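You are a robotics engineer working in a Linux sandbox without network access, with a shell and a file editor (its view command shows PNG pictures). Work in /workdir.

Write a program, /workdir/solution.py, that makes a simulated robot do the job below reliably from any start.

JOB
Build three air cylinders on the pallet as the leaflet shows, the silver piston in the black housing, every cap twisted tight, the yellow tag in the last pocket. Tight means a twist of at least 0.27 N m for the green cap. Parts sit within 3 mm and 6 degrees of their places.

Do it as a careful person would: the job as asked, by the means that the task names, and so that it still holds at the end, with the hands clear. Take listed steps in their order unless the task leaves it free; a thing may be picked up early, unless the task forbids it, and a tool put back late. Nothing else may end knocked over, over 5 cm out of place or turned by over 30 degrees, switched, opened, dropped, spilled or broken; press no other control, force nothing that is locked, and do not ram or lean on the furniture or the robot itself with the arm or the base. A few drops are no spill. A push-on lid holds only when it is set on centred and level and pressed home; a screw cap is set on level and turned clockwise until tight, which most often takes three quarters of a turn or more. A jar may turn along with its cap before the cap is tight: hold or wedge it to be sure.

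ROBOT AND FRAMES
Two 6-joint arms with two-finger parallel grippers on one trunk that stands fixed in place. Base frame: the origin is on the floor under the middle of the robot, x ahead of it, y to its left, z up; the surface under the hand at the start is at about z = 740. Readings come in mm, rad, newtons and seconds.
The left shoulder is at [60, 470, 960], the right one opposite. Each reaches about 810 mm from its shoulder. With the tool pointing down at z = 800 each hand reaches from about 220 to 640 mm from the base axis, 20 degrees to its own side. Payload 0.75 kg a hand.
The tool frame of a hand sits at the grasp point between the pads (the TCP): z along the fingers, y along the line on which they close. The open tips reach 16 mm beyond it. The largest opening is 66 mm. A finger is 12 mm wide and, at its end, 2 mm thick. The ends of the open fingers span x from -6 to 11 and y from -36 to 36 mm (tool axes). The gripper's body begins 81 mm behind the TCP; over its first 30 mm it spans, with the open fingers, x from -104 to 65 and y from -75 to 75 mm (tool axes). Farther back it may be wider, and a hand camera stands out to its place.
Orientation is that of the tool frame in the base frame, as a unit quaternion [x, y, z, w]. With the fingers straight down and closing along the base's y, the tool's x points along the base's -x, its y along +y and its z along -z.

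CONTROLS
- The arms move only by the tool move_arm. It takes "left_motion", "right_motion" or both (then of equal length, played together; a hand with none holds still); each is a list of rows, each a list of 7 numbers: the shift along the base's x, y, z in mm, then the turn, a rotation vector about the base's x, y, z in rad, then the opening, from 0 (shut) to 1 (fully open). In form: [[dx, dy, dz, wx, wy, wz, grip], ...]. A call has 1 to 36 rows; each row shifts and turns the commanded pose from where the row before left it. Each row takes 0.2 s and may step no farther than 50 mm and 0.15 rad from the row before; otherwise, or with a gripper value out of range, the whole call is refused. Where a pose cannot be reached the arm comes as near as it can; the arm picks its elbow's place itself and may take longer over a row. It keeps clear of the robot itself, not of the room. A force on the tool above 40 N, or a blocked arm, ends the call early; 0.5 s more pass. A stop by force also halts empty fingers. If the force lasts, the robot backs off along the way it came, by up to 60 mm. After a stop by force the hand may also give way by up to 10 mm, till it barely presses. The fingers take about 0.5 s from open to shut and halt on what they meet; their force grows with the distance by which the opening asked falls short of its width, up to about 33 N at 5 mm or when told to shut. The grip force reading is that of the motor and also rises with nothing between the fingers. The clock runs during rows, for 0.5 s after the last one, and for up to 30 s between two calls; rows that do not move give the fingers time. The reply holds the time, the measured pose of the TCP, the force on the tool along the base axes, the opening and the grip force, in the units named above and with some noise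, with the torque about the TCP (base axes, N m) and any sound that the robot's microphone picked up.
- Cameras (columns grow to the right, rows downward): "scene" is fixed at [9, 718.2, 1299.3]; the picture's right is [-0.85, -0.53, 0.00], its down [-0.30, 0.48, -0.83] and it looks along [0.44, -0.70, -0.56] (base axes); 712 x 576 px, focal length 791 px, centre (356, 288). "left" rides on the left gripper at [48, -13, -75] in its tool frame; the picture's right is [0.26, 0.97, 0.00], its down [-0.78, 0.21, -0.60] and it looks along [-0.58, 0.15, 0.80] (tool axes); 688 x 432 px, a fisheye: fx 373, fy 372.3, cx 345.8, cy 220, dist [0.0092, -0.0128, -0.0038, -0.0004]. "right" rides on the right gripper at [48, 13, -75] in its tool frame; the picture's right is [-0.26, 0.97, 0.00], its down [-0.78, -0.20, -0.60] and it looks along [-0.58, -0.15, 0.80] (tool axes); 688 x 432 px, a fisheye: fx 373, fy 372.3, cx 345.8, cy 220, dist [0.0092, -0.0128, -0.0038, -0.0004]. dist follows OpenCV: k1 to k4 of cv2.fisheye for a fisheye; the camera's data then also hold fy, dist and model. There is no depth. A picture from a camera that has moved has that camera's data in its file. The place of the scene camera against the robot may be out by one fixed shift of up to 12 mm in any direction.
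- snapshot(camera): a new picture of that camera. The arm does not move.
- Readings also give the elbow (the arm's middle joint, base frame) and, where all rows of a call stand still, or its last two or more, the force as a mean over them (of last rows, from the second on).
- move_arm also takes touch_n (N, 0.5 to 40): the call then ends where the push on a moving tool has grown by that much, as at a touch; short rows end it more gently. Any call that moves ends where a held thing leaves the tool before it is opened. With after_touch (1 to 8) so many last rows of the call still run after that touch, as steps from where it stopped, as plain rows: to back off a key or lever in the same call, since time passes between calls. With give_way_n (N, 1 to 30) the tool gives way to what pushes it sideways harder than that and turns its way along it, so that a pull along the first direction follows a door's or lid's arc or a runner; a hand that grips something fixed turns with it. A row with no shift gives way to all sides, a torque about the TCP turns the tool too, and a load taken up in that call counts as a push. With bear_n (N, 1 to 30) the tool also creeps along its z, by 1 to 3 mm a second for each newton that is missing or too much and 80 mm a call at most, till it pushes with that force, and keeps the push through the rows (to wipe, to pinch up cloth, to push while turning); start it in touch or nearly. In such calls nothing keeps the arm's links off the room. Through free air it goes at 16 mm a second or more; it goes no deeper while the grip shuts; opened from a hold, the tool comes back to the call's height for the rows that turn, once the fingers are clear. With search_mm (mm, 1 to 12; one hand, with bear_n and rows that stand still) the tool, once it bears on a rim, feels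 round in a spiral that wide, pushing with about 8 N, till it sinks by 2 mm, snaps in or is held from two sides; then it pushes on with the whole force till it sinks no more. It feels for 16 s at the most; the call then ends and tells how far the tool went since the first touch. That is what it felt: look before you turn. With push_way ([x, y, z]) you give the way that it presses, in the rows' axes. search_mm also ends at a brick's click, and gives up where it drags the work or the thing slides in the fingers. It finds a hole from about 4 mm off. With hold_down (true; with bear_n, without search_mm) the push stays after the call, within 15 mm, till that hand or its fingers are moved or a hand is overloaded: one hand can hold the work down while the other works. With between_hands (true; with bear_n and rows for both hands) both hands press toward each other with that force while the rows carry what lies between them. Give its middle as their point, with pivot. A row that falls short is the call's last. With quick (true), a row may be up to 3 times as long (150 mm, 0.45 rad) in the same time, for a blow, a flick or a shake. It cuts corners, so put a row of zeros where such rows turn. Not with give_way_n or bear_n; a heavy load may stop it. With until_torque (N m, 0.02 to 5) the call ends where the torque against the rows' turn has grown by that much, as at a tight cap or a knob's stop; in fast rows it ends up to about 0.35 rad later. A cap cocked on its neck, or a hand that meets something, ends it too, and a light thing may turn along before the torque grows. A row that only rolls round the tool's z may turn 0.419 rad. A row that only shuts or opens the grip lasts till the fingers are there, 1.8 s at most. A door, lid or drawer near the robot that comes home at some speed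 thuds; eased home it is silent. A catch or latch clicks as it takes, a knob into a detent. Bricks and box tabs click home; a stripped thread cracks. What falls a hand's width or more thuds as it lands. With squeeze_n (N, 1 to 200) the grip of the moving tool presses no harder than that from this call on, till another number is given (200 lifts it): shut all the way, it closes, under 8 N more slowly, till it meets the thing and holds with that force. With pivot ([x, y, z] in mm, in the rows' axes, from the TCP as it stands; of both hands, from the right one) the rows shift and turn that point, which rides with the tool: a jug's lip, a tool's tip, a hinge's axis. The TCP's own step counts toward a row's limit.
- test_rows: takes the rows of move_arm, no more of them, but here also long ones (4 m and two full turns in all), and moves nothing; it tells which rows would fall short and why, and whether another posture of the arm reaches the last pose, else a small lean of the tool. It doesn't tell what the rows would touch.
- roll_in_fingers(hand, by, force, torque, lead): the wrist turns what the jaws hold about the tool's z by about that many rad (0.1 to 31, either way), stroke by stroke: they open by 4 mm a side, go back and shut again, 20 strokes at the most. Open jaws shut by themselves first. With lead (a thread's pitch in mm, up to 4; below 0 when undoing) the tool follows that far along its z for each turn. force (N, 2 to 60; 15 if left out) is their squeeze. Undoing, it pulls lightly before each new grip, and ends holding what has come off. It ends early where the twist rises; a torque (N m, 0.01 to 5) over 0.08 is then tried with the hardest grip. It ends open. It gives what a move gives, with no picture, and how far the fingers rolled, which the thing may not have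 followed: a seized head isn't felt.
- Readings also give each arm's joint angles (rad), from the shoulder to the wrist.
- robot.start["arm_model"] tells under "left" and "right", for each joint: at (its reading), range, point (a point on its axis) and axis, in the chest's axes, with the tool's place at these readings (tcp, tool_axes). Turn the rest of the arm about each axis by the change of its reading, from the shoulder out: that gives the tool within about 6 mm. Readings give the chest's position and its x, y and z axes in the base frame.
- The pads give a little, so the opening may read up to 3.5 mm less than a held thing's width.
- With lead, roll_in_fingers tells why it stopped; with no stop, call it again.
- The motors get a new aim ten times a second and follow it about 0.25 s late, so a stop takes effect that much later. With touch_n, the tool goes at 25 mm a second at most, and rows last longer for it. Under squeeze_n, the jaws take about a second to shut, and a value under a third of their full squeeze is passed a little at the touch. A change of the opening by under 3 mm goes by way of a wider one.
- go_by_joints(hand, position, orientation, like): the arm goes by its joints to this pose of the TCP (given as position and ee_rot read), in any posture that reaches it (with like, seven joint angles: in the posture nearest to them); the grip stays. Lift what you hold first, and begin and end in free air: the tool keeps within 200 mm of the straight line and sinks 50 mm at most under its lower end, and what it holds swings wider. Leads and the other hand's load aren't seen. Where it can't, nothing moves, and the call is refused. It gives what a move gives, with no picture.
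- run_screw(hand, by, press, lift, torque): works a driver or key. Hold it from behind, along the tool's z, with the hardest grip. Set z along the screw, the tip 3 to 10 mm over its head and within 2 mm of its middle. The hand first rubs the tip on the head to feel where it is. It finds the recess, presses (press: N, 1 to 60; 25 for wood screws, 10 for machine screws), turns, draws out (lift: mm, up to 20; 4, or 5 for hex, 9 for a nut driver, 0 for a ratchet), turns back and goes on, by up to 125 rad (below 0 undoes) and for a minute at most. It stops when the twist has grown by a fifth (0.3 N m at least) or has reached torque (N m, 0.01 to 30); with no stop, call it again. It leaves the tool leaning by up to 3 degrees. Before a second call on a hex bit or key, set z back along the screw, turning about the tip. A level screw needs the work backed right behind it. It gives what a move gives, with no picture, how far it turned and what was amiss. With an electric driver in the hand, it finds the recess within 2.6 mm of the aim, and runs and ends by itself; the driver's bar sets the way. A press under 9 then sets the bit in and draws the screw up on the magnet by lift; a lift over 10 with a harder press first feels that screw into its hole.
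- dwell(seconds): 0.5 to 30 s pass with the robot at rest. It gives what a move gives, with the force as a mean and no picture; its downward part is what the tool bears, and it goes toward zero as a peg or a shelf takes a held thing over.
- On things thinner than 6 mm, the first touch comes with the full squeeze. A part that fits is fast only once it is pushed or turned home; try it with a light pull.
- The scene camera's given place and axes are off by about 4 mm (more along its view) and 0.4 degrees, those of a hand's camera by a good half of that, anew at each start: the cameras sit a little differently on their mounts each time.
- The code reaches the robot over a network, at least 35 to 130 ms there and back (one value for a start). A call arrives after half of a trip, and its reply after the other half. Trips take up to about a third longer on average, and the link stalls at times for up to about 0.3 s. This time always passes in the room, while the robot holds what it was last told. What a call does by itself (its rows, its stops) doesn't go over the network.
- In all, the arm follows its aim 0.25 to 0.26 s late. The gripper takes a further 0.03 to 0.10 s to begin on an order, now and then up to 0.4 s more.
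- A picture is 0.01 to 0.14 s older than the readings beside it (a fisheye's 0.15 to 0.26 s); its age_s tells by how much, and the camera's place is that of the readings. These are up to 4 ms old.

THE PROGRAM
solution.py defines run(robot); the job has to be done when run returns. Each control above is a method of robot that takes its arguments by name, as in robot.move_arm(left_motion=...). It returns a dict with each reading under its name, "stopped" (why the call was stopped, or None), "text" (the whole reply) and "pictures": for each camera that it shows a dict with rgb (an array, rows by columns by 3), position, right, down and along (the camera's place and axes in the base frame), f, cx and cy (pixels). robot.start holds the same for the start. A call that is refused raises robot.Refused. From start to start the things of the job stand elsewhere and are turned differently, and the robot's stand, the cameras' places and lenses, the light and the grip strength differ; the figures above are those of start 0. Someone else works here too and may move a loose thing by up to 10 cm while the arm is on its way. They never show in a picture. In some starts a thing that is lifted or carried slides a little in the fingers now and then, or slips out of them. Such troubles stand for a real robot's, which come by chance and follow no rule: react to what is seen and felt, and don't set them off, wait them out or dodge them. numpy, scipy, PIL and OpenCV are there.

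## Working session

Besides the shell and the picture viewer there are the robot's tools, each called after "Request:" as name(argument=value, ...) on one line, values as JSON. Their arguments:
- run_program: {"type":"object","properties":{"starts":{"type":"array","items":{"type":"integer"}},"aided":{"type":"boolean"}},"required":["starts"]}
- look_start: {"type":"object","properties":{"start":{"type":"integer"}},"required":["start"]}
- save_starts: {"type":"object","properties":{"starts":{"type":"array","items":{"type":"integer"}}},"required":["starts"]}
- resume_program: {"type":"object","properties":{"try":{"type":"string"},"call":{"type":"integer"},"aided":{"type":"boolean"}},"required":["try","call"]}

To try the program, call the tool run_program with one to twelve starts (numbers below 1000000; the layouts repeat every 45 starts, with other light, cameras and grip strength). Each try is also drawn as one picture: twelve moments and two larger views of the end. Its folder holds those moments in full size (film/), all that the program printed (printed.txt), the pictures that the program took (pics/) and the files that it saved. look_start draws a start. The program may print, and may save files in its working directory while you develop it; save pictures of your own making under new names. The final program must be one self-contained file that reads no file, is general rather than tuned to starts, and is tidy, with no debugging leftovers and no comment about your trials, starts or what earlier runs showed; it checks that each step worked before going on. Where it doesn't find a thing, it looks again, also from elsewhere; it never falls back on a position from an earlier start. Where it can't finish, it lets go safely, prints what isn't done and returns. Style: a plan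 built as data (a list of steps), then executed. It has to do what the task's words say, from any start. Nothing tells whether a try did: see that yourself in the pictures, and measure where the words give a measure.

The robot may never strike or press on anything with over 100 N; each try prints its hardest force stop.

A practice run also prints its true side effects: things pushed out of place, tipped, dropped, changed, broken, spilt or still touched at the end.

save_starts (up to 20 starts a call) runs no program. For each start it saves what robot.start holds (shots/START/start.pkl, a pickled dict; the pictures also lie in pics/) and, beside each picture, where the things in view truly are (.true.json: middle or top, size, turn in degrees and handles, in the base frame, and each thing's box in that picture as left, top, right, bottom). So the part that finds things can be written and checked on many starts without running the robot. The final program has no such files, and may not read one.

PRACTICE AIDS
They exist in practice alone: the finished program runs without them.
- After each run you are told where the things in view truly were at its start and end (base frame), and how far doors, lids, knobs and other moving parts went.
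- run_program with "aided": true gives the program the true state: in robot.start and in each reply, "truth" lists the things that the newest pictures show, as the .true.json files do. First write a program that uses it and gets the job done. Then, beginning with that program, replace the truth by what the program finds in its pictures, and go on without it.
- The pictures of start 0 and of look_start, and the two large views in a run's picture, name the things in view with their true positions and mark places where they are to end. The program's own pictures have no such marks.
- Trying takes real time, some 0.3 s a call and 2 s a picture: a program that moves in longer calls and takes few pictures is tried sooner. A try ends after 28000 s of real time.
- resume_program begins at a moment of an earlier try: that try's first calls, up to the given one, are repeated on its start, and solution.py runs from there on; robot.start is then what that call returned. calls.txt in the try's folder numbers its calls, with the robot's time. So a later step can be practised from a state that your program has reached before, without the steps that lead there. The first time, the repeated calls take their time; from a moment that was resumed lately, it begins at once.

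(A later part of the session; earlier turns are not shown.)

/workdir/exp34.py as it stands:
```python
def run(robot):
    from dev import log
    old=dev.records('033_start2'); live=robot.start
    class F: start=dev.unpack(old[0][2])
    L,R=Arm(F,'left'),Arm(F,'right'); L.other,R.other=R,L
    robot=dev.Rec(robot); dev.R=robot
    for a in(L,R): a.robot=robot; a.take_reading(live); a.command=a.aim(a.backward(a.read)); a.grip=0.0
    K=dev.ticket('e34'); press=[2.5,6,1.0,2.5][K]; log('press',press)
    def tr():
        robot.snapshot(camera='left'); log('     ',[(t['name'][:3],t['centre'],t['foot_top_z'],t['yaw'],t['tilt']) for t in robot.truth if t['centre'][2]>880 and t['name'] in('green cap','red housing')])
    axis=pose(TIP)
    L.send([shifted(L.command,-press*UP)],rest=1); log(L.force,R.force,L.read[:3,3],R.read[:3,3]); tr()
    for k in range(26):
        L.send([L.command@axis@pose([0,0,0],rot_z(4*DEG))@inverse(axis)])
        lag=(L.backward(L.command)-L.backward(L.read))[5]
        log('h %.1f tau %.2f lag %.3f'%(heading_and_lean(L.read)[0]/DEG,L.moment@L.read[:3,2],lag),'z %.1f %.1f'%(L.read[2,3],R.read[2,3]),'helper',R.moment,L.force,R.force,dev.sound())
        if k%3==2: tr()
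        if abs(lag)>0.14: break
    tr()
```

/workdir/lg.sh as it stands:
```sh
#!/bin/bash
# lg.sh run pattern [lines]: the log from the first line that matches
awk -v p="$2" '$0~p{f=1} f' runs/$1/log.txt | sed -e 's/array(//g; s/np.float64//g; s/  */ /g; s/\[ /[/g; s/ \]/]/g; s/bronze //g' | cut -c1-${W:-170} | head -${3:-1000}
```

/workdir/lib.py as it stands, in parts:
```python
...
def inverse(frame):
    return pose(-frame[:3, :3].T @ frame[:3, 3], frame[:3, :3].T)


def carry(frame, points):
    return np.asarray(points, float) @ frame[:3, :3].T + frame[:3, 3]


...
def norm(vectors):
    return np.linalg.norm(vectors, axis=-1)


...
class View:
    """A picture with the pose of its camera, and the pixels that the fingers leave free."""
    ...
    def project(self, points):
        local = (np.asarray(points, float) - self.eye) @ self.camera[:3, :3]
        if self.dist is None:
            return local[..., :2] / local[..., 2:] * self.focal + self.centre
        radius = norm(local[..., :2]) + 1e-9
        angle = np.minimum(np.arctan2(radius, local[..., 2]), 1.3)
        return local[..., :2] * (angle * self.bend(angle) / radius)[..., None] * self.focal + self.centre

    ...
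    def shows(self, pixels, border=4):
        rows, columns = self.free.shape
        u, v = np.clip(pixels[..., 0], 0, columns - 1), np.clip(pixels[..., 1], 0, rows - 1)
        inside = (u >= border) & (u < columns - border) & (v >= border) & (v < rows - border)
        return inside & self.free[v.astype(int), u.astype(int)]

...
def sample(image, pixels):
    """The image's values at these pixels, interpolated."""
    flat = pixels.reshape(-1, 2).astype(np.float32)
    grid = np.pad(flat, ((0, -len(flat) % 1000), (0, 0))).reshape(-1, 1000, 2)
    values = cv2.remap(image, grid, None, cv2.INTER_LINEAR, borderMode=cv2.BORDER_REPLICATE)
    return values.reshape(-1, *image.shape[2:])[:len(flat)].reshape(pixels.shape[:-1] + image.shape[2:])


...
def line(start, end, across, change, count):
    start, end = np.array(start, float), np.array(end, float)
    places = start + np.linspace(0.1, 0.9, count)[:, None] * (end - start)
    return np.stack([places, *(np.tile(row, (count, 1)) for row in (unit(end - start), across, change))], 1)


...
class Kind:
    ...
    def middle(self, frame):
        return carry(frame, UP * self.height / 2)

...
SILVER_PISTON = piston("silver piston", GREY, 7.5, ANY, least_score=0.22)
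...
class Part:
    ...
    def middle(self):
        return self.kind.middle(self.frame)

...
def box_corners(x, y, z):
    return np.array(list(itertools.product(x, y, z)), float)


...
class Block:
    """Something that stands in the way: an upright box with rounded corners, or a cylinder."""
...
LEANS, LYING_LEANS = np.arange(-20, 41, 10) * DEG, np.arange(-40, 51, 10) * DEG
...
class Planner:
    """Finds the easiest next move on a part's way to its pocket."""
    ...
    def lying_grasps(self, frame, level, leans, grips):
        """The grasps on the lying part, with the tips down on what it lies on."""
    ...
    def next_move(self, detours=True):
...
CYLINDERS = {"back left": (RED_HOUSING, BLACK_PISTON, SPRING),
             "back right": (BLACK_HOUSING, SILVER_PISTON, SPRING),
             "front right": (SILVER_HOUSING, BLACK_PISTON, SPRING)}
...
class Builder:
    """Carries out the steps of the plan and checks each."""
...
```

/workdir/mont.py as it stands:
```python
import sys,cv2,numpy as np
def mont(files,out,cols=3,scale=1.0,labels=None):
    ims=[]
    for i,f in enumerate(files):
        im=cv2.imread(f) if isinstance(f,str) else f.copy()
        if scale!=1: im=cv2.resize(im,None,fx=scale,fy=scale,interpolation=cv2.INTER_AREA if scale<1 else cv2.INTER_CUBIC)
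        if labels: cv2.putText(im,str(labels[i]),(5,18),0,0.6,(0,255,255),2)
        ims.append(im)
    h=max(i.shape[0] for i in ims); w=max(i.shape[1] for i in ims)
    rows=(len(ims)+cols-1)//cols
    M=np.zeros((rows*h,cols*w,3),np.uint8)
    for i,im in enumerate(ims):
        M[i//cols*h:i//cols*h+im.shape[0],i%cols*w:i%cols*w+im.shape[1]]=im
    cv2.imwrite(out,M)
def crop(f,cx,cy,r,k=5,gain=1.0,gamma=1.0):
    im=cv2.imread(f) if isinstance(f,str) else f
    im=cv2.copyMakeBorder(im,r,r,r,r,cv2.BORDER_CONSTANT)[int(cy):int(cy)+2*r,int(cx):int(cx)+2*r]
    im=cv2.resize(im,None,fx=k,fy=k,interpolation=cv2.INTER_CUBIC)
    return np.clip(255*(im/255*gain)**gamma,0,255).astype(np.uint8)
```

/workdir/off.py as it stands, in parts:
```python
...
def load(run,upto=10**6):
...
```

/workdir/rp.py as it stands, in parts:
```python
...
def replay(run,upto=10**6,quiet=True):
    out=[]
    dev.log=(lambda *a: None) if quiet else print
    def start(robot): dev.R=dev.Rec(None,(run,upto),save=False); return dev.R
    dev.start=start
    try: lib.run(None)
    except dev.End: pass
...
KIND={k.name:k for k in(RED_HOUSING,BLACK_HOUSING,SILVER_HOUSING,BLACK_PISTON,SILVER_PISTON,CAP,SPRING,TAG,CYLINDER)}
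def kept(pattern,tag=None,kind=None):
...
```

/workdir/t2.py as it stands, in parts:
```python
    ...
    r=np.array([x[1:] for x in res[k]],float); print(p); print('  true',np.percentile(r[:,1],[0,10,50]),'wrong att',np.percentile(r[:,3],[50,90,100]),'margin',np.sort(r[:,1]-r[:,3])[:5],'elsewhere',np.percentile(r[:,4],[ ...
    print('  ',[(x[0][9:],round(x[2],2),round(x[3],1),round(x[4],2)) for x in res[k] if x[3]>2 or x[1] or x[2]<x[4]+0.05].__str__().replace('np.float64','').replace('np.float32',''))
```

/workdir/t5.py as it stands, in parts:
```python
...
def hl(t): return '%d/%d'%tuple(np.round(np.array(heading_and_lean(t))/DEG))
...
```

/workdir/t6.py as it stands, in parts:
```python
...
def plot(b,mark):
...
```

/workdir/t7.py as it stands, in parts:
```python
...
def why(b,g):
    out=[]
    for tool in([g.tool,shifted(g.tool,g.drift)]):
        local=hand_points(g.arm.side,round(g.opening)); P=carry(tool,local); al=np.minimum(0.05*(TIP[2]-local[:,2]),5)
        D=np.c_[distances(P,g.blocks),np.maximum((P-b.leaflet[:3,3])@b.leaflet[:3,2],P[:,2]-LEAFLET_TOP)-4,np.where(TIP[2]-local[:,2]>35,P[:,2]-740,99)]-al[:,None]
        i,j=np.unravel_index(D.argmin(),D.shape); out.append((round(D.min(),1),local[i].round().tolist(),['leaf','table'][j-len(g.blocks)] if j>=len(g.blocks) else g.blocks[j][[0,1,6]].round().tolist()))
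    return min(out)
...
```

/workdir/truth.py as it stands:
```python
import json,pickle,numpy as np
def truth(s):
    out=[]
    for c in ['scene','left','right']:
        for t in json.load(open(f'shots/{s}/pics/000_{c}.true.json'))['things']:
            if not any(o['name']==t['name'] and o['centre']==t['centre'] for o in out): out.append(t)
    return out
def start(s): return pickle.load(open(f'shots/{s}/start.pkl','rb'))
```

View /workdir/v/a.png

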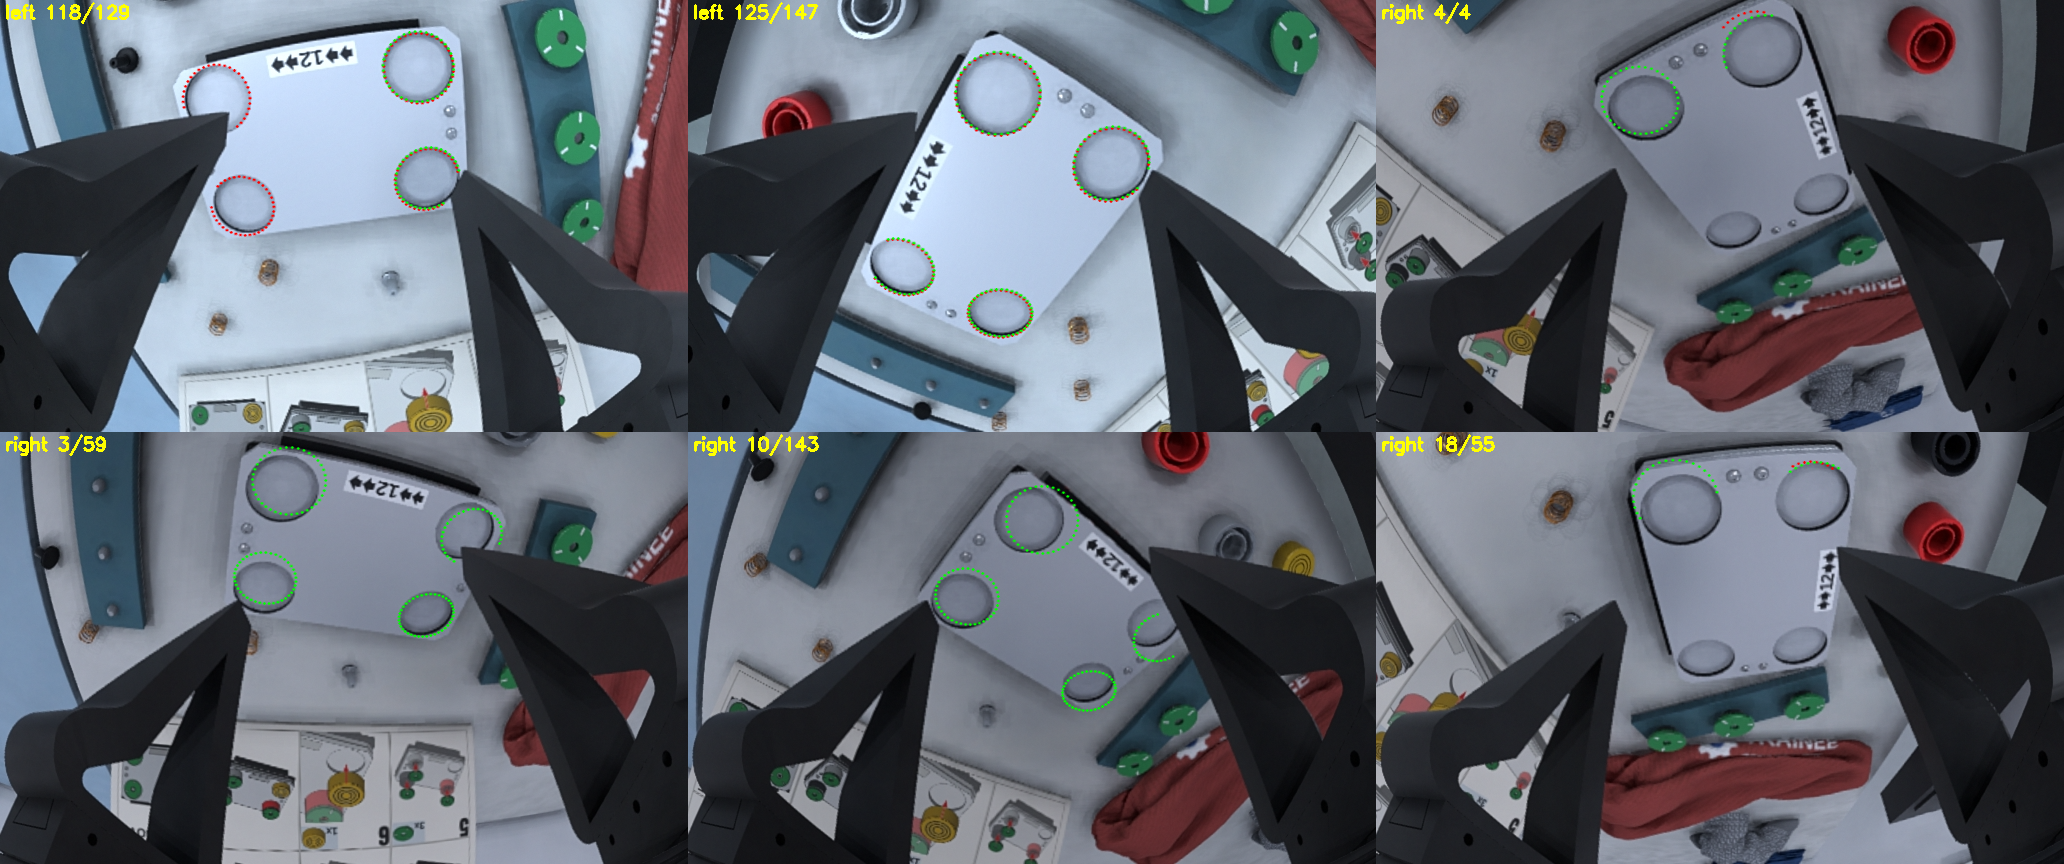

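```bash
cd /workdir; cat t5.py; echo ----; cat t6.py; echo ----; cat t7.py; echo; W=200 ./lg.sh 037_start19 "^loose" 60
```

```text
from off import *
from truth import truth,start
import time,sys
dev.log=lambda *a:0
def hl(t): return '%d/%d'%tuple(np.round(np.array(heading_and_lean(t))/DEG))
def true_bench(s):
    T=truth(s); b=Bench(Fake(start(s)),ALL); p=[t for t in T if 'pallet' in t['name']][0]
    b.calibration.set_pallet(pose(p['centre'],rot_z(p['yaw']*DEG)),1,.01)
    for t in T:
        c=np.array(t['centre'])
        if 'holder' in t['name']: b.holders.append(Block(c[:2],HOLDER_TOP,half=np.array(t['size'][:2])/2+1,yaw=t['yaw']*DEG))
        if t['name'] in KINDS:
            k=KINDS[t['name']]; lev=761 if k is CAP else 754 if c[2]>757 else 740
            ax=rot_z((t['yaw']+20*(k is CAP))*DEG) if t['tilt']<45 else rot_z(t['yaw']*DEG)@rot_y(k.lying_tilt)
            b.loose.append(Part(k,k.resting(ax,c,lev),lev))
    f='v/bench_028_start%d.pkl'%s
    if os.path.exists(f): b.leaflet,b.holders,b.cloth=pickle.load(open(f,'rb'))
    else:
        x=max([p['centre'][0]+165]+[q.middle[0]+q.kind.radius+25 for q in b.loose]+[h.centre[0]+max(h.half)*abs(np.sin(h.yaw))+10 for h in b.holders])
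        b.leaflet=pose([x,p['centre'][1],TABLE],rot_y(LEAFLET_LEAN-np.pi/2)@rot_z(-np.pi/2))
    b.area = ConvexHull([part.middle[:2] for part in b.loose]+ list(carry(b.pallet, ring(100, 0))[:, :2])).equations
    b.ledges={p:(1,0.3) for p in POCKETS}
    return b
if __name__=='__main__':
  for s in eval(sys.argv[1]):
    b=true_bench(s); t0=time.time(); out=[]; n=0
    for step in PLAN:
        kind,pocket=step.kind,step.pocket
        if step.action!='fit':
            inside,b.filled[pocket]=b.filled[pocket],[]
            m=Planner(b,Part(CYLINDER,pose(b.pocket(pocket)-4*UP),771),pocket).next_move(); b.filled[pocket]=inside
            if m.cost>6: out.append('cyl %.0f'%m.cost)
            continue
        pl=min((Planner(b,p,pocket) for p in b.loose if p.kind is kind),key=lambda p:p.next_move(False).cost); p=pl.part
        for leg in range(4):
            m=pl.next_move()
            if m.cost==np.inf: out.append('%s%s NONE %s'%(kind.name,'' if p.upright else '(L)',p.middle.round())); break
            n+=m.spot is not None
            if m.pick.cost+m.put.cost>10: out.append('%s%s %.0f+%.0f %s %s>%s%s'%(kind.name,'' if p.upright else '(L)',m.pick.cost,m.put.cost,m.pick.arm.name[0],hl(m.pick.tool),hl(m.put.tool),'' if m.spot is None else '*'))
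            if m.spot is None: break
            fr=m.put.tool@inverse(m.pick.tool)@p.frame
            p.frame=kind.resting(rot_z(yaw_of(fr)),m.spot,TABLE) if kind.off_upright(fr)<45*DEG else fr; p.level=TABLE; pl=Planner(b,p,pocket)
        b.loose.remove(p); b.filled[pocket].append(kind)
    print(s,'%.0fs relays %d'%(time.time()-t0,n),'; '.join(out),flush=True)
----
from t5 import *
def plot(b,mark):
    im=np.full((560,820,3),255,np.uint8); f=lambda p:(int(410-p[1]),int(720-p[0]))
    g=np.stack(np.meshgrid(720-np.arange(560.),410-np.arange(820.),indexing='ij'),-1)
    for r in b.blocks():
        im[beside(g,*r[:-1])<0]=np.clip(220-(r[-1]-740)*2.5,0,255)
    for p in b.loose:
        cv2.circle(im,f(p.middle),int(p.kind.radius),(0,0,255) if p.upright else (255,0,0),1); cv2.putText(im,''.join(w[0] for w in p.kind.name.split()),f(p.middle+[0,-p.kind.radius,0]),0,0.4,(0,120,0))
        if not p.upright: cv2.line(im,f(p.frame[:3,3]),f(carry(p.frame,UP*25)),(255,0,0),2)
    cv2.line(im,f(carry(b.leaflet,[-300,0,0])),f(carry(b.leaflet,[300,0,0])),(0,0,0),2); cv2.circle(im,f(mark),30,(0,160,255),2)
    return im[40:540,100:760]
if __name__=='__main__':
    C=[(1,[494,-205]),(5,[393,-85]),(13,[553,-33]),(26,[614,-3]),(27,[591,43]),(35,[0,0]),(43,[463,-86]),(44,[463,-155]),(6,[386,-205])]
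    mont([plot(true_bench(s),m) for s,m in C],'v/a.png',3,0.8,[c[0] for c in C])
----
from t5 import *; import lib
def why(b,g):
    out=[]
    for tool in([g.tool,shifted(g.tool,g.drift)]):
        local=hand_points(g.arm.side,round(g.opening)); P=carry(tool,local); al=np.minimum(0.05*(TIP[2]-local[:,2]),5)
        D=np.c_[distances(P,g.blocks),np.maximum((P-b.leaflet[:3,3])@b.leaflet[:3,2],P[:,2]-LEAFLET_TOP)-4,np.where(TIP[2]-local[:,2]>35,P[:,2]-740,99)]-al[:,None]
        i,j=np.unravel_index(D.argmin(),D.shape); out.append((round(D.min(),1),local[i].round().tolist(),['leaf','table'][j-len(g.blocks)] if j>=len(g.blocks) else g.blocks[j][[0,1,6]].round().tolist()))
    return min(out)
if __name__=='__main__':
    b=true_bench(44); p=min(b.loose,key=lambda p:norm(p.middle[:2]-[463,-155]))
    b.loose=[q for q in b.loose if 'housing' not in q.kind.name]
    for k,ks in CYLINDERS.items(): b.filled[k]=list(ks[:1])
    pl=Planner(b,p,'back left')
    for spot,_,on in pl.spots:
        best=[]
        for h in range(0,360,30):
            fr=p.kind.resting(rot_z(h*DEG)@rot_y(p.kind.lying_tilt),spot,TABLE)
            for g in pl.lying_grasps(fr,TABLE,np.array([50,40,-40])*DEG,p.kind.lying_grips[:1]):
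                if g.least<np.inf: best.append((round(g.cost,1),g.arm.name[0],hl(g.tool),why(b,g)))
        print(spot,'%.1f'%on,[min([x for x in best if x[2].endswith('/'+l)],default=None) for l in('50','40','-40')])

loose 
 black housing [256.76 123.62 752.5] tilt 0 0.88 
 green cap [432.29 272.39 765.] tilt 0 0.89 
 green cap [360.86 282.86 765.] tilt 0 0.89 
 green cap [289.24 293.84 765.] tilt 0 0.74 
 red housing [544.22 250.83 752.5] tilt 0 0.80 
 silver housing [320.18 165.72 752.5] tilt 0 0.74 
 yellow tag [512.4 318.9 749.] tilt 0 0.66 
 black piston [572.83 -90.52 750.5] tilt 0 0.88 
 black piston [324.98 -91.95 750.5] tilt 0 0.88 
 silver piston [370.5 34.08 745.74] tilt 102 0.35 
 spring [278.4 -15.6 762.5] tilt 0 0.82 
 spring [338.08 111.34 748.5] tilt 0 0.68 
 spring [572.86 -2.59 748.5] tilt 0 0.54
===== fit the red housing (back left pocket) call 31 sim 45 real 181
31 plan red housing 0.1 left [-15. 0. -15. 0.] None
 sight red housing 0.73 ([542.59, 250.02, 752.5]), [-1.62, -0.81, 0.]), 0) red housing [547, 242, 752] y147.0 t0
 refine 174 194 [0.84 -0.08 -1.65 -0.01 0.01 -0.] [543.43 249.93 750.85]
 refine 137 194 [0.12 -0.06 0.25 -0.03 -0.02 0.] [543.54 249.88 751.1]
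39 pick error [-1.66 0.07 -0.34] opening 49.9
40 shut 38.3 [1.91 0.12 30.24]
 pocket (56, 67) 0.52 49 49 [-0.02 -0.12 0.24] [437.31 110.79 273.9]
 held red housing 0.60 111 160 [0.2 0.19 -0.13 0.42 0.15 -0.] [2.11 0.31 30.11]
 lined True [-0.23 0.54 0.]
 sunk [-0.65 0.79 -1.51] [-2.5 1.8 5.9] lean -0
51 pushed red housing [0.21 0.46 -5.01] [-10.2 6.1 5.9]
57 check red housing None 0.67 135 172 [-0.29 -0.84 -0.41 -0.03 0.32 -0.] 1.00 red housing [471, 165, 783] y147.0 t0
RESULT True red housing [471, 165, 783] y147.0 t0
===== fit the black housing (back right pocket) call 57 sim 113 real 279
57 plan black housing 0.7 left [-15. -10. 180. -10.] None
 sight black housing 0.71 ([255.95, 122.81, 752.5]), [-0.81, -0.81, 0.]), 0) black housing [258, 118, 752] y-179.0 t0
 refine 156 180 [0.07 0.08 -0.68 0.02 -0.04 -0.] [256.01 122.89 751.82]
 refine 112 180 [0.22 0.21 -0.05 -0.01 -0.04 -0.] [256.22 123.1 751.76]
64 pick error [-0.59 0.58 -0.29] opening 56.0
65 shut 38.4 [-0.24 -0.05 29.92]
 pocket (43, 45) 0.53 48 50 [-0.03 -0.02 0.22] [437.48 110.66 273.8]
 held black housing 0.59 97 161 [0.01 0.04 -0.23 0.6 -0.25 0.12] [-0.23 -0.01 29.69]
 lined True [-0.37 0.31 0.]
 sunk [-0.72 -0.5 -3.13] [-3.3 2.7 2.] lean -11
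72 pushed black housing [0.8 -2.03 -4.98] [2.9 -1.5 6.]
78 check black housing (51, 65) 0.60 91 164 [-0.16 -0.45 -1.11 0.88 -0.86 -0.] 1.00 black housing [479, 45, 783] y16.0 t0
RESULT True black housing [479, 45, 783] y16.0 t0
===== fit the silver housing (front right pocket) call 78 sim 144 real 333
78 plan silver housing 0.4 left [180. 0. -165. 0.] None
 sight silver housing 0.60 ([318.56, 167.35, 752.5]), [-1.62, 1.62, 0.]), 0) silver housing [323, 160, 752] y-116.0 t0
 refine 88 158 [0.4 -0.4 0.5 -0.01 0.01 -0.] [318.96 166.95 753.]
 refine 93 156 [0.08 -0.25 0.5 -0.01 0.02 -0.] [319.05 166.7 753.5]
84 pick error [0.52 0.67 -1.41] opening 56.6
85 shut 38.9 [4.13 0.06 29.44]
 pocket (70, 75) 0.52 46 50 [0.03 0.09 0.21] [437.58 110.52 274.19]
 held silver housing 0.55 84 138 [-1.25 0.11 0.11 -0.2 -0.91 0.02] [2.88 0.16 29.55]
 lined True [-0.38 0.33 0.]
 sunk [-0.66 0.73 -2.95] [-4.7 5.2 3.3] lean -1
94 pushed silver housing [0.96 -1.18 -3.06] [-10.4 13.7 4.6]
100 check silver housing (59, 60) 0.61 84 147 [0.97 -0.29 2.05 -0.13 0.65 -0.] 1.00 silver housing [410, 41, 783] y-102.0 t0
RESULT True silver housing [410, 41, 783] y-102.0 t0
===== fit the black piston (back left pocket) call 100 sim 173 real 389
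100 plan black piston 2.0 left [-75. 20. 15. 20.] None
 sight black piston 0.73 ([323.35, -91.14, 750.5]), [-1.62, 0.81, 0.]), 0) black piston [324, -98, 750] y-175.0 t0
 refine 33 40 [0.12 -0.76 0.02 -0.01 0.01 0.] [323.47 -91.89 750.52]
```

```bash
cd /workdir; ls runs/037_start19/pics | head -40; cat truth.py; cat sub.py
```

```text
000_left.json
000_left.png
000_right.json
000_right.png
000_scene.json
000_scene.png
003_right.json
003_right.png
006_right.json
006_right.png
008_right.json
008_right.png
010_right.json
010_right.png
013_right.json
013_right.png
017_left.json
017_left.png
019_left.json
019_left.png
022_left.json
022_left.png
024_left.json
024_left.png
026_left.json
026_left.png
029_left.json
029_left.png
031_left.json
031_left.png
035_right.json
035_right.png
038_right.json
038_right.png
042_left.json
042_left.png
045_left.json
045_left.png
053_left.json
053_left.png
import json,pickle,numpy as np
def truth(s):
    out=[]
    for c in ['scene','left','right']:
        for t in json.load(open(f'shots/{s}/pics/000_{c}.true.json'))['things']:
            if not any(o['name']==t['name'] and o['centre']==t['centre'] for o in out): out.append(t)
    return out
def start(s): return pickle.load(open(f'shots/{s}/start.pkl','rb'))
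def sub(f,a,b):
    f='/workdir/src/'+f; s=open(f).read(); assert s.count(a)==1,(f,a,s.count(a)); open(f,'w').write(s.replace(a,b))
def between(f,a,b,new):
    """replaces from the start of a up to the start of b"""
    f='/workdir/src/'+f; s=open(f).read(); assert s.count(a)==1,(f,a,s.count(a)); i=s.index(a); j=s.index(b,i+1) if b else len(s); open(f,'w').write(s[:i]+new+s[j:])
```

```bash
cd /workdir; W=200 ./lg.sh 037_start19 "===== fit the silver piston" 40; ls runs/037_start19/film; cat > t12.py <<'E'
from rp import *
import lib,sys,pickle
orig=Builder.carry_out
def carry_out(self,step):
    if step.kind is SILVER_PISTON:
        lib.B=self; raise dev.End()
    return orig(self,step)
Builder.carry_out=carry_out
replay('037_start19')
b=lib.B.bench
pickle.dump(dict(leaflet=b.leaflet,holders=b.holders,cloth=b.cloth,area=b.area,state=b.calibration.state,errors=[a.errors for a in b.arms],loose=[(p.kind.name,p.frame,p.level) for p in b.loose]),open('v/b19.pkl','wb'))
from t6 import plot
from t7 import why,hl
p=[p for p in b.loose if p.kind is SILVER_PISTON][0]
cv2.imwrite('v/a.png',cv2.resize(plot(b,p.middle),None,fx=2,fy=2))
pl=Planner(b,p,'back right')
print(pl.next_move().cost,[(s,round(o,1)) for s,_,o in pl.spots])
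for g in pl.lying_grasps(p.frame,p.level,LYING_LEANS,p.kind.lying_grips):
    if g.least<np.inf: print(g.arm.name[0],g.width,hl(g.tool),'%.1f %.1f'%(g.least,g.cost),why(b,g))
E
python3 t12.py 2>&1 | grep -v "inf (-[1-9][0-9]" | cut -c1-170 | tail -70
```

```text
===== fit the silver piston (back right pocket) call 121 sim 204 real 445
121 SETBACK there is no way to take the silver piston
121 SETBACK there is no way to take the silver piston
121 SETBACK there is no way to take the silver piston
121 SETBACK there is no way to take the silver piston
121 SETBACK there is no way to take the silver piston
GAVE UP call 122 sim 213 real 460
00_0s.png
01_11s.png
02_32s.png
03_45s.png
04_84s.png
05_100s.png
06_112s.png
07_132s.png
08_147s.png
09_166s.png
10_201s.png
11_213s.png
fit the black piston (back left pocket): the left hand does not hold the black piston
Traceback (most recent call last):
  File "/workdir/t12.py", line 10, in <module>
    b=lib.B.bench
      ^^^^^
AttributeError: module 'lib' has no attribute 'B'
```

```bash
cd /workdir; cat > t12.py <<'E'
from rp import *
import lib,sys,pickle,os
def surveyed(run):
    """the bench after the survey of this run, cached"""
    f='v/b_%s.pkl'%run
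    if not os.path.exists(f):
        def carry_out(self,step): lib.B=self; raise dev.End()
        Builder.carry_out=carry_out
        replay(run); b=lib.B.bench
        pickle.dump(dict(leaflet=b.leaflet,holders=[vars(h) for h in b.holders],cloth=[vars(h) for h in b.cloth],area=b.area,state=b.calibration.state,errors=[a.errors for a in b.arms],loose=[(p.kind.name,p.frame,p.level) for p in b.loose]),open(f,'wb'))
    d=pickle.load(open(f,'rb')); b=Builder(dev.Rec(None,(run,0),save=False)).bench
    b.leaflet,b.area,b.calibration.state=d['leaflet'],d['area'],d['state']; b.holders=[Block(**h) for h in d['holders']]; b.cloth=[Block(**h) for h in d['cloth']]
    for a,e in zip(b.arms,d['errors']): a.errors=e
    b.loose=[Part(KIND[k],fr,l) for k,fr,l in d['loose']]; return b
if __name__=='__main__':
    b=surveyed('037_start19')
    from t6 import plot
    from t7 import why,hl
    b.loose=[q for q in b.loose if 'housing' not in q.kind.name and abs(q.middle[0]-325)>3]
    for k,ks in CYLINDERS.items(): b.filled[k]=list(ks[:1])
    p=[p for p in b.loose if p.kind is SILVER_PISTON][0]
    cv2.imwrite('v/a.png',cv2.resize(plot(b,p.middle),None,fx=2,fy=2))
    pl=Planner(b,p,'back right')
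    print(pl.next_move().cost,[(s,round(o,1)) for s,_,o in pl.spots])
    for g in pl.lying_grasps(p.frame,p.level,LYING_LEANS,p.kind.lying_grips):
        if g.least<np.inf: print(g.arm.name[0],g.width,hl(g.tool),'%.1f %.1f'%(g.least,g.cost),why(b,g))
E
python3 t12.py 2>&1 | sed 's/np.float64//g' | grep -v "inf ((-[1-9][0-9]" | cut -c1-250 | tail -70; python3 -c "
from mont import *
mont(['v/a.png','runs/037_start19/film/11_213s.png'],'v/a.png',2,0.8)"
```

```text
inf [(array([294.,  57., 740.]), (6.3)), (array([267., 111., 740.]), (6.3)), (array([294., 165., 740.]), (6.3)), (array([537., 246., 740.]), (6.3)), (array([546., 183., 740.]), (6.3)), (array([330., 210., 740.]), (6.3)), (array([348.,  30., 740.]), (
r 21.5 180/-40 2.0 71.2 ((-1.2), [9.0, -22.0, 17.0], [437.0, 111.0, 775.0])
l 21.5 180/-40 2.0 63.9 ((-1.0), [9.0, -23.0, 17.0], [437.0, 111.0, 775.0])
r 21.5 180/-30 1.1 91.1 ((-1.8), [9.0, -22.0, 17.0], [437.0, 111.0, 775.0])
l 21.5 180/-30 1.1 86.0 ((-1.7), [9.0, -23.0, 17.0], [437.0, 111.0, 775.0])
r 21.5 180/-20 0.5 101.0 ((-2.2), [9.0, -22.0, 17.0], [437.0, 111.0, 775.0])
l 21.5 180/-20 0.5 97.0 ((-2.0), [9.0, -22.0, 17.0], [437.0, 111.0, 775.0])
r 21.5 180/-10 0.9 147.0 ((-3.5), [11.0, -28.0, 3.0], [437.0, 111.0, 775.0])
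l 21.5 180/-10 0.1 145.4 ((-3.4), [11.0, -28.0, 3.0], [437.0, 111.0, 775.0])
r 21.5 180/0 5.9 inf ((-6.2), [14.0, -33.0, -10.0], [437.0, 111.0, 775.0])
l 21.5 180/0 0.0 inf ((-6.2), [14.0, -33.0, -10.0], [437.0, 111.0, 775.0])
l 21.5 180/10 0.2 inf ((-9.9), [14.0, -33.0, -10.0], [437.0, 111.0, 775.0])
r 21.5 0/0 8.1 inf ((-9.8), [-11.0, 32.0, -7.0], [437.0, 111.0, 775.0])
l 21.5 0/0 0.0 inf ((-9.8), [-11.0, 32.0, -7.0], [437.0, 111.0, 775.0])
r 21.5 0/10 1.4 inf ((-6.4), [-11.0, 32.0, -7.0], [437.0, 111.0, 775.0])
l 21.5 0/10 0.1 inf ((-6.4), [-11.0, 32.0, -7.0], [437.0, 111.0, 775.0])
r 21.5 0/20 0.5 139.1 ((-3.2), [-5.0, 26.0, 7.0], [437.0, 111.0, 775.0])
l 21.5 0/20 0.5 136.7 ((-3.2), [-5.0, 27.0, 7.0], [437.0, 111.0, 775.0])
r 21.5 0/30 1.1 90.9 ((-1.8), [-1.0, 22.0, 17.0], [437.0, 111.0, 775.0])
l 21.5 0/30 1.1 85.2 ((-1.7), [-1.0, 22.0, 17.0], [437.0, 111.0, 775.0])
r 21.5 0/40 2.0 70.9 ((-1.2), [-1.0, 22.0, 17.0], [437.0, 111.0, 775.0])
l 21.5 0/40 2.0 64.1 ((-1.0), [-1.0, 23.0, 17.0], [437.0, 111.0, 775.0])
r 21.5 0/50 3.2 43.4 ((-0.4), [-1.0, 22.0, 17.0], [437.0, 111.0, 775.0])
l 21.5 0/50 3.2 34.5 ((-0.1), [-1.0, 23.0, 17.0], [437.0, 111.0, 775.0])
```

View /workdir/v/a.png

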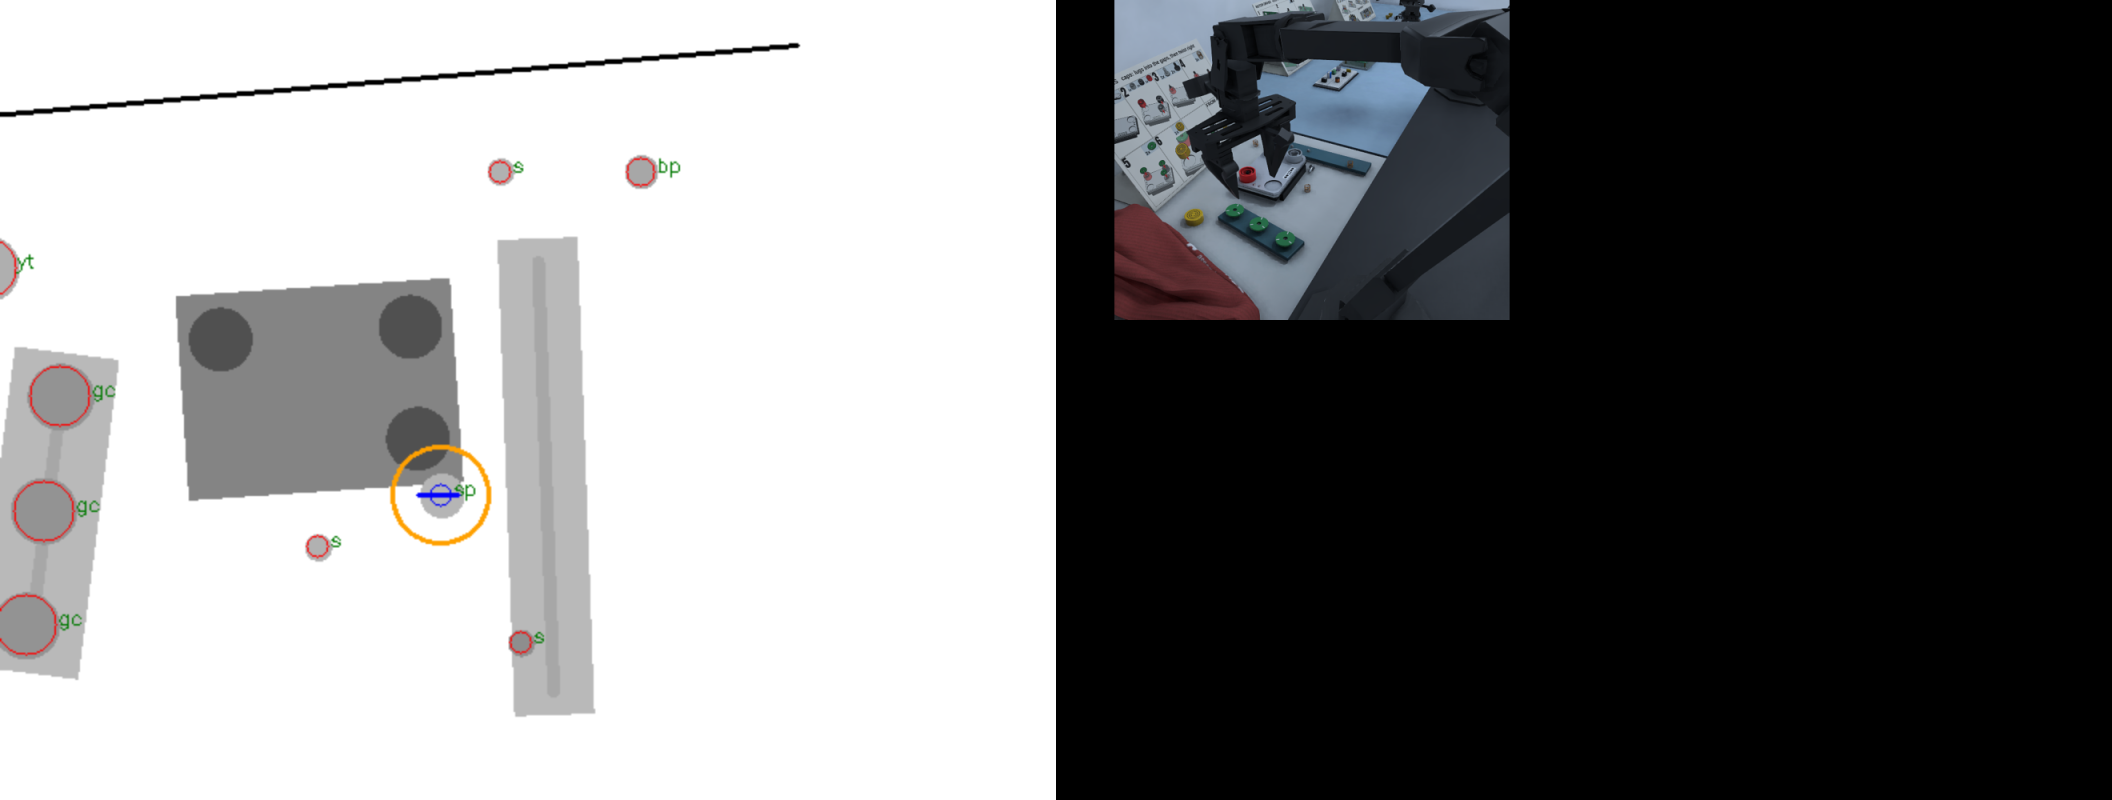

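```bash
cd /workdir; cat > t13.py <<'E'
from rp import *
from truth import truth
import json
ims=[];lab=[]
for f in sorted(glob.glob('runs/037_start19/pics/*_[lr]*.png'))[:24]:
    d=json.load(open(f[:-3]+'json')); d['rgb']=cv2.imread(f)[...,::-1]
    v=View(d); p=np.array([370,30,746.]); c=v.project(p)
    if v.shows(c,20) and norm(v.eye-p)<330: ims.append(crop(f,*c,50,3.4,1.15,0.75)); lab.append(f[-13:-4])
mont(ims[:12],'v/a.png',6,1,lab)
for s in (19,43,5,4,13,44): print(s,[(t['name'],t['centre'],t['size'],t['yaw'],t['tilt']) for t in truth(s) if t['tilt']>45 or 'pallet' in t['name']])
E
python3 t13.py
```

```text
19 [('assembly pallet', [440.0, 104.0, 757.0], [172.0, 128.0, 35.0], -87.0, 0), ('silver piston', [370.0, 27.0, 746.0], [15.0, 15.0, 21.0], 21.0, 102)]
43 [('assembly pallet', [427.0, 10.0, 757.0], [172.0, 128.0, 35.0], -88.0, 0), ('silver piston', [463.0, -86.0, 746.0], [15.0, 15.0, 21.0], 134.0, 102), ('bronze spring', [425.0, -176.0, 747.0], [15.0, 15.0, 17.0], -2.0, 90)]
5 [('assembly pallet', [451.0, 12.0, 757.0], [172.0, 128.0, 35.0], -97.0, 0), ('bronze spring', [393.0, -85.0, 747.0], [15.0, 15.0, 17.0], -179.0, 90), ('silver piston', [412.0, -216.0, 746.0], [15.0, 15.0, 21.0], 174.0, 102)]
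4 [('assembly pallet', [407.0, 161.0, 757.0], [172.0, 128.0, 35.0], -80.0, 0), ('silver piston', [473.0, -59.0, 746.0], [15.0, 15.0, 21.0], 173.0, 102), ('black piston', [296.0, -53.0, 747.0], [19.0, 19.0, 21.0], -14.0, 109)]
13 [('assembly pallet', [458.0, -65.0, 757.0], [172.0, 128.0, 35.0], -91.0, 0)]
44 [('assembly pallet', [380.0, 60.0, 757.0], [172.0, 128.0, 35.0], -90.0, 0), ('black piston', [463.0, -155.0, 747.0], [19.0, 19.0, 21.0], 7.0, 109)]
```

View /workdir/v/a.png

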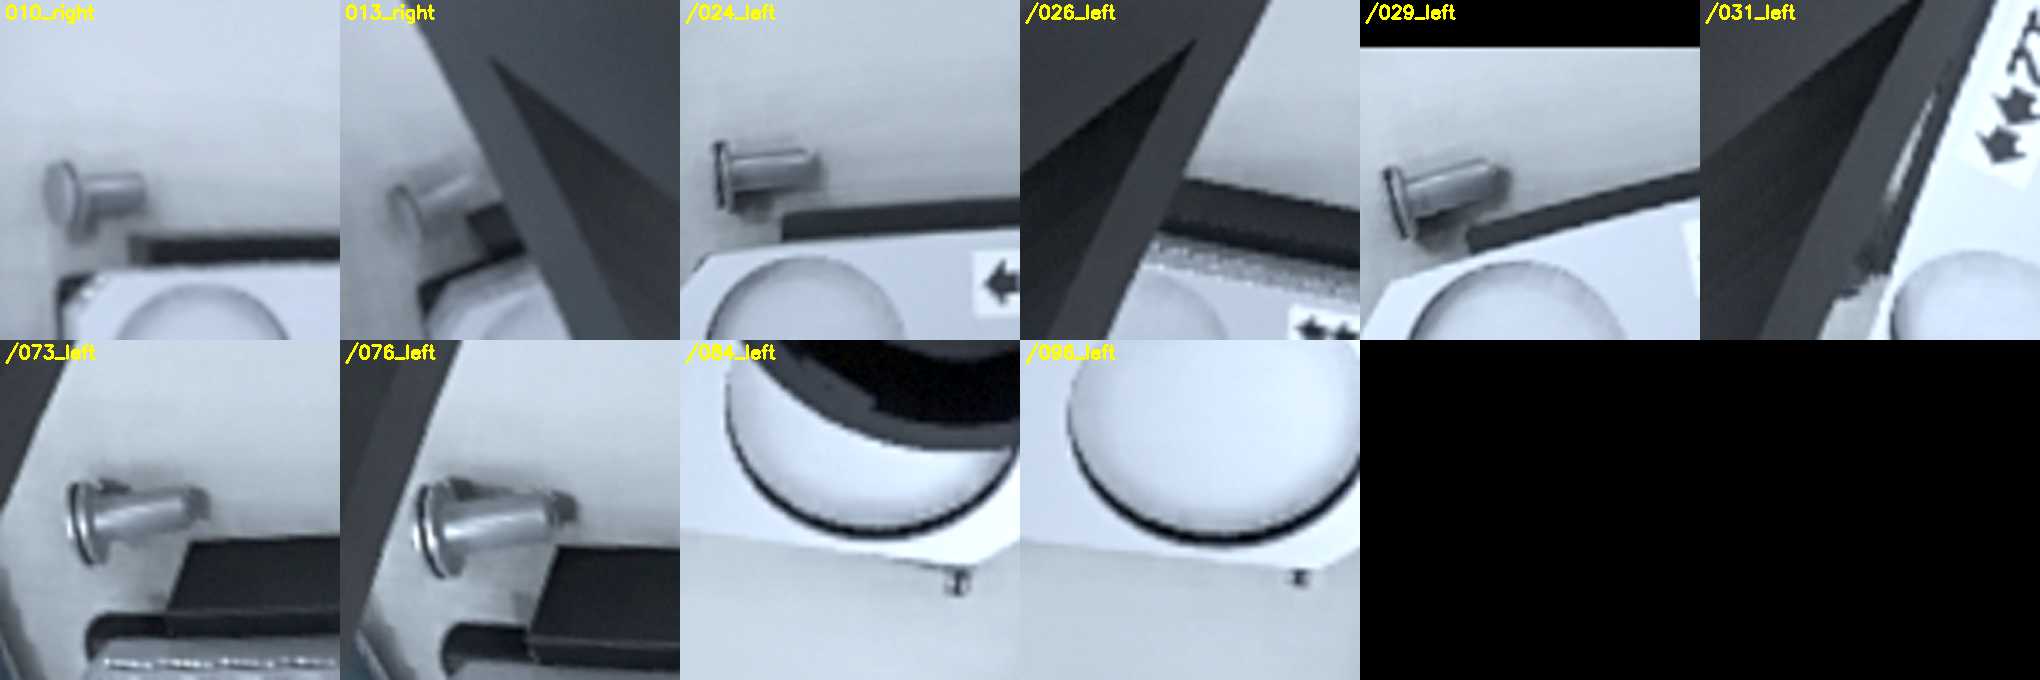

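```bash
cd /workdir; cat > t14.py <<'E'
from rp import *
ims=[];lab=[]
def drawbox(im,v,P,x,y,z,c):
    for a in box_corners(x,y,z):
        for b in box_corners(x,y,z):
            if (a!=b).sum()==1:
                q=v.project(carry(P,np.linspace(a,b,20))); cv2.polylines(im,[np.int32(q*16)],False,c,1,cv2.LINE_AA,4)
g=np.stack(np.meshgrid(np.arange(-110,110,.33),np.arange(90,-90,-.33)),-1)
n=0
for v in kept('037*',['pocket']):
    if any(v.k['filled'].values()): continue
    P=v.k['pallet']
    pts=carry(P,np.dstack([g,0*g[...,0]])); im=sample(v.rgb[...,::-1].copy(),v.project(pts))
    for x in range(-100,101,20): cv2.line(im,(int((x+110)/.33),0),(int((x+110)/.33),im.shape[0]),(0,200,0),1)
    for y in range(-80,81,20): cv2.line(im,(0,int((90-y)/.33)),(im.shape[1],int((90-y)/.33)),(0,200,0),1)
    ims.append(im); lab.append(str(carry(inverse(P),v.eye).round()))
mont(ims[:9],'v/a.png',3,1,lab)
E
python3 t14.py
```

```text
(no output)
```

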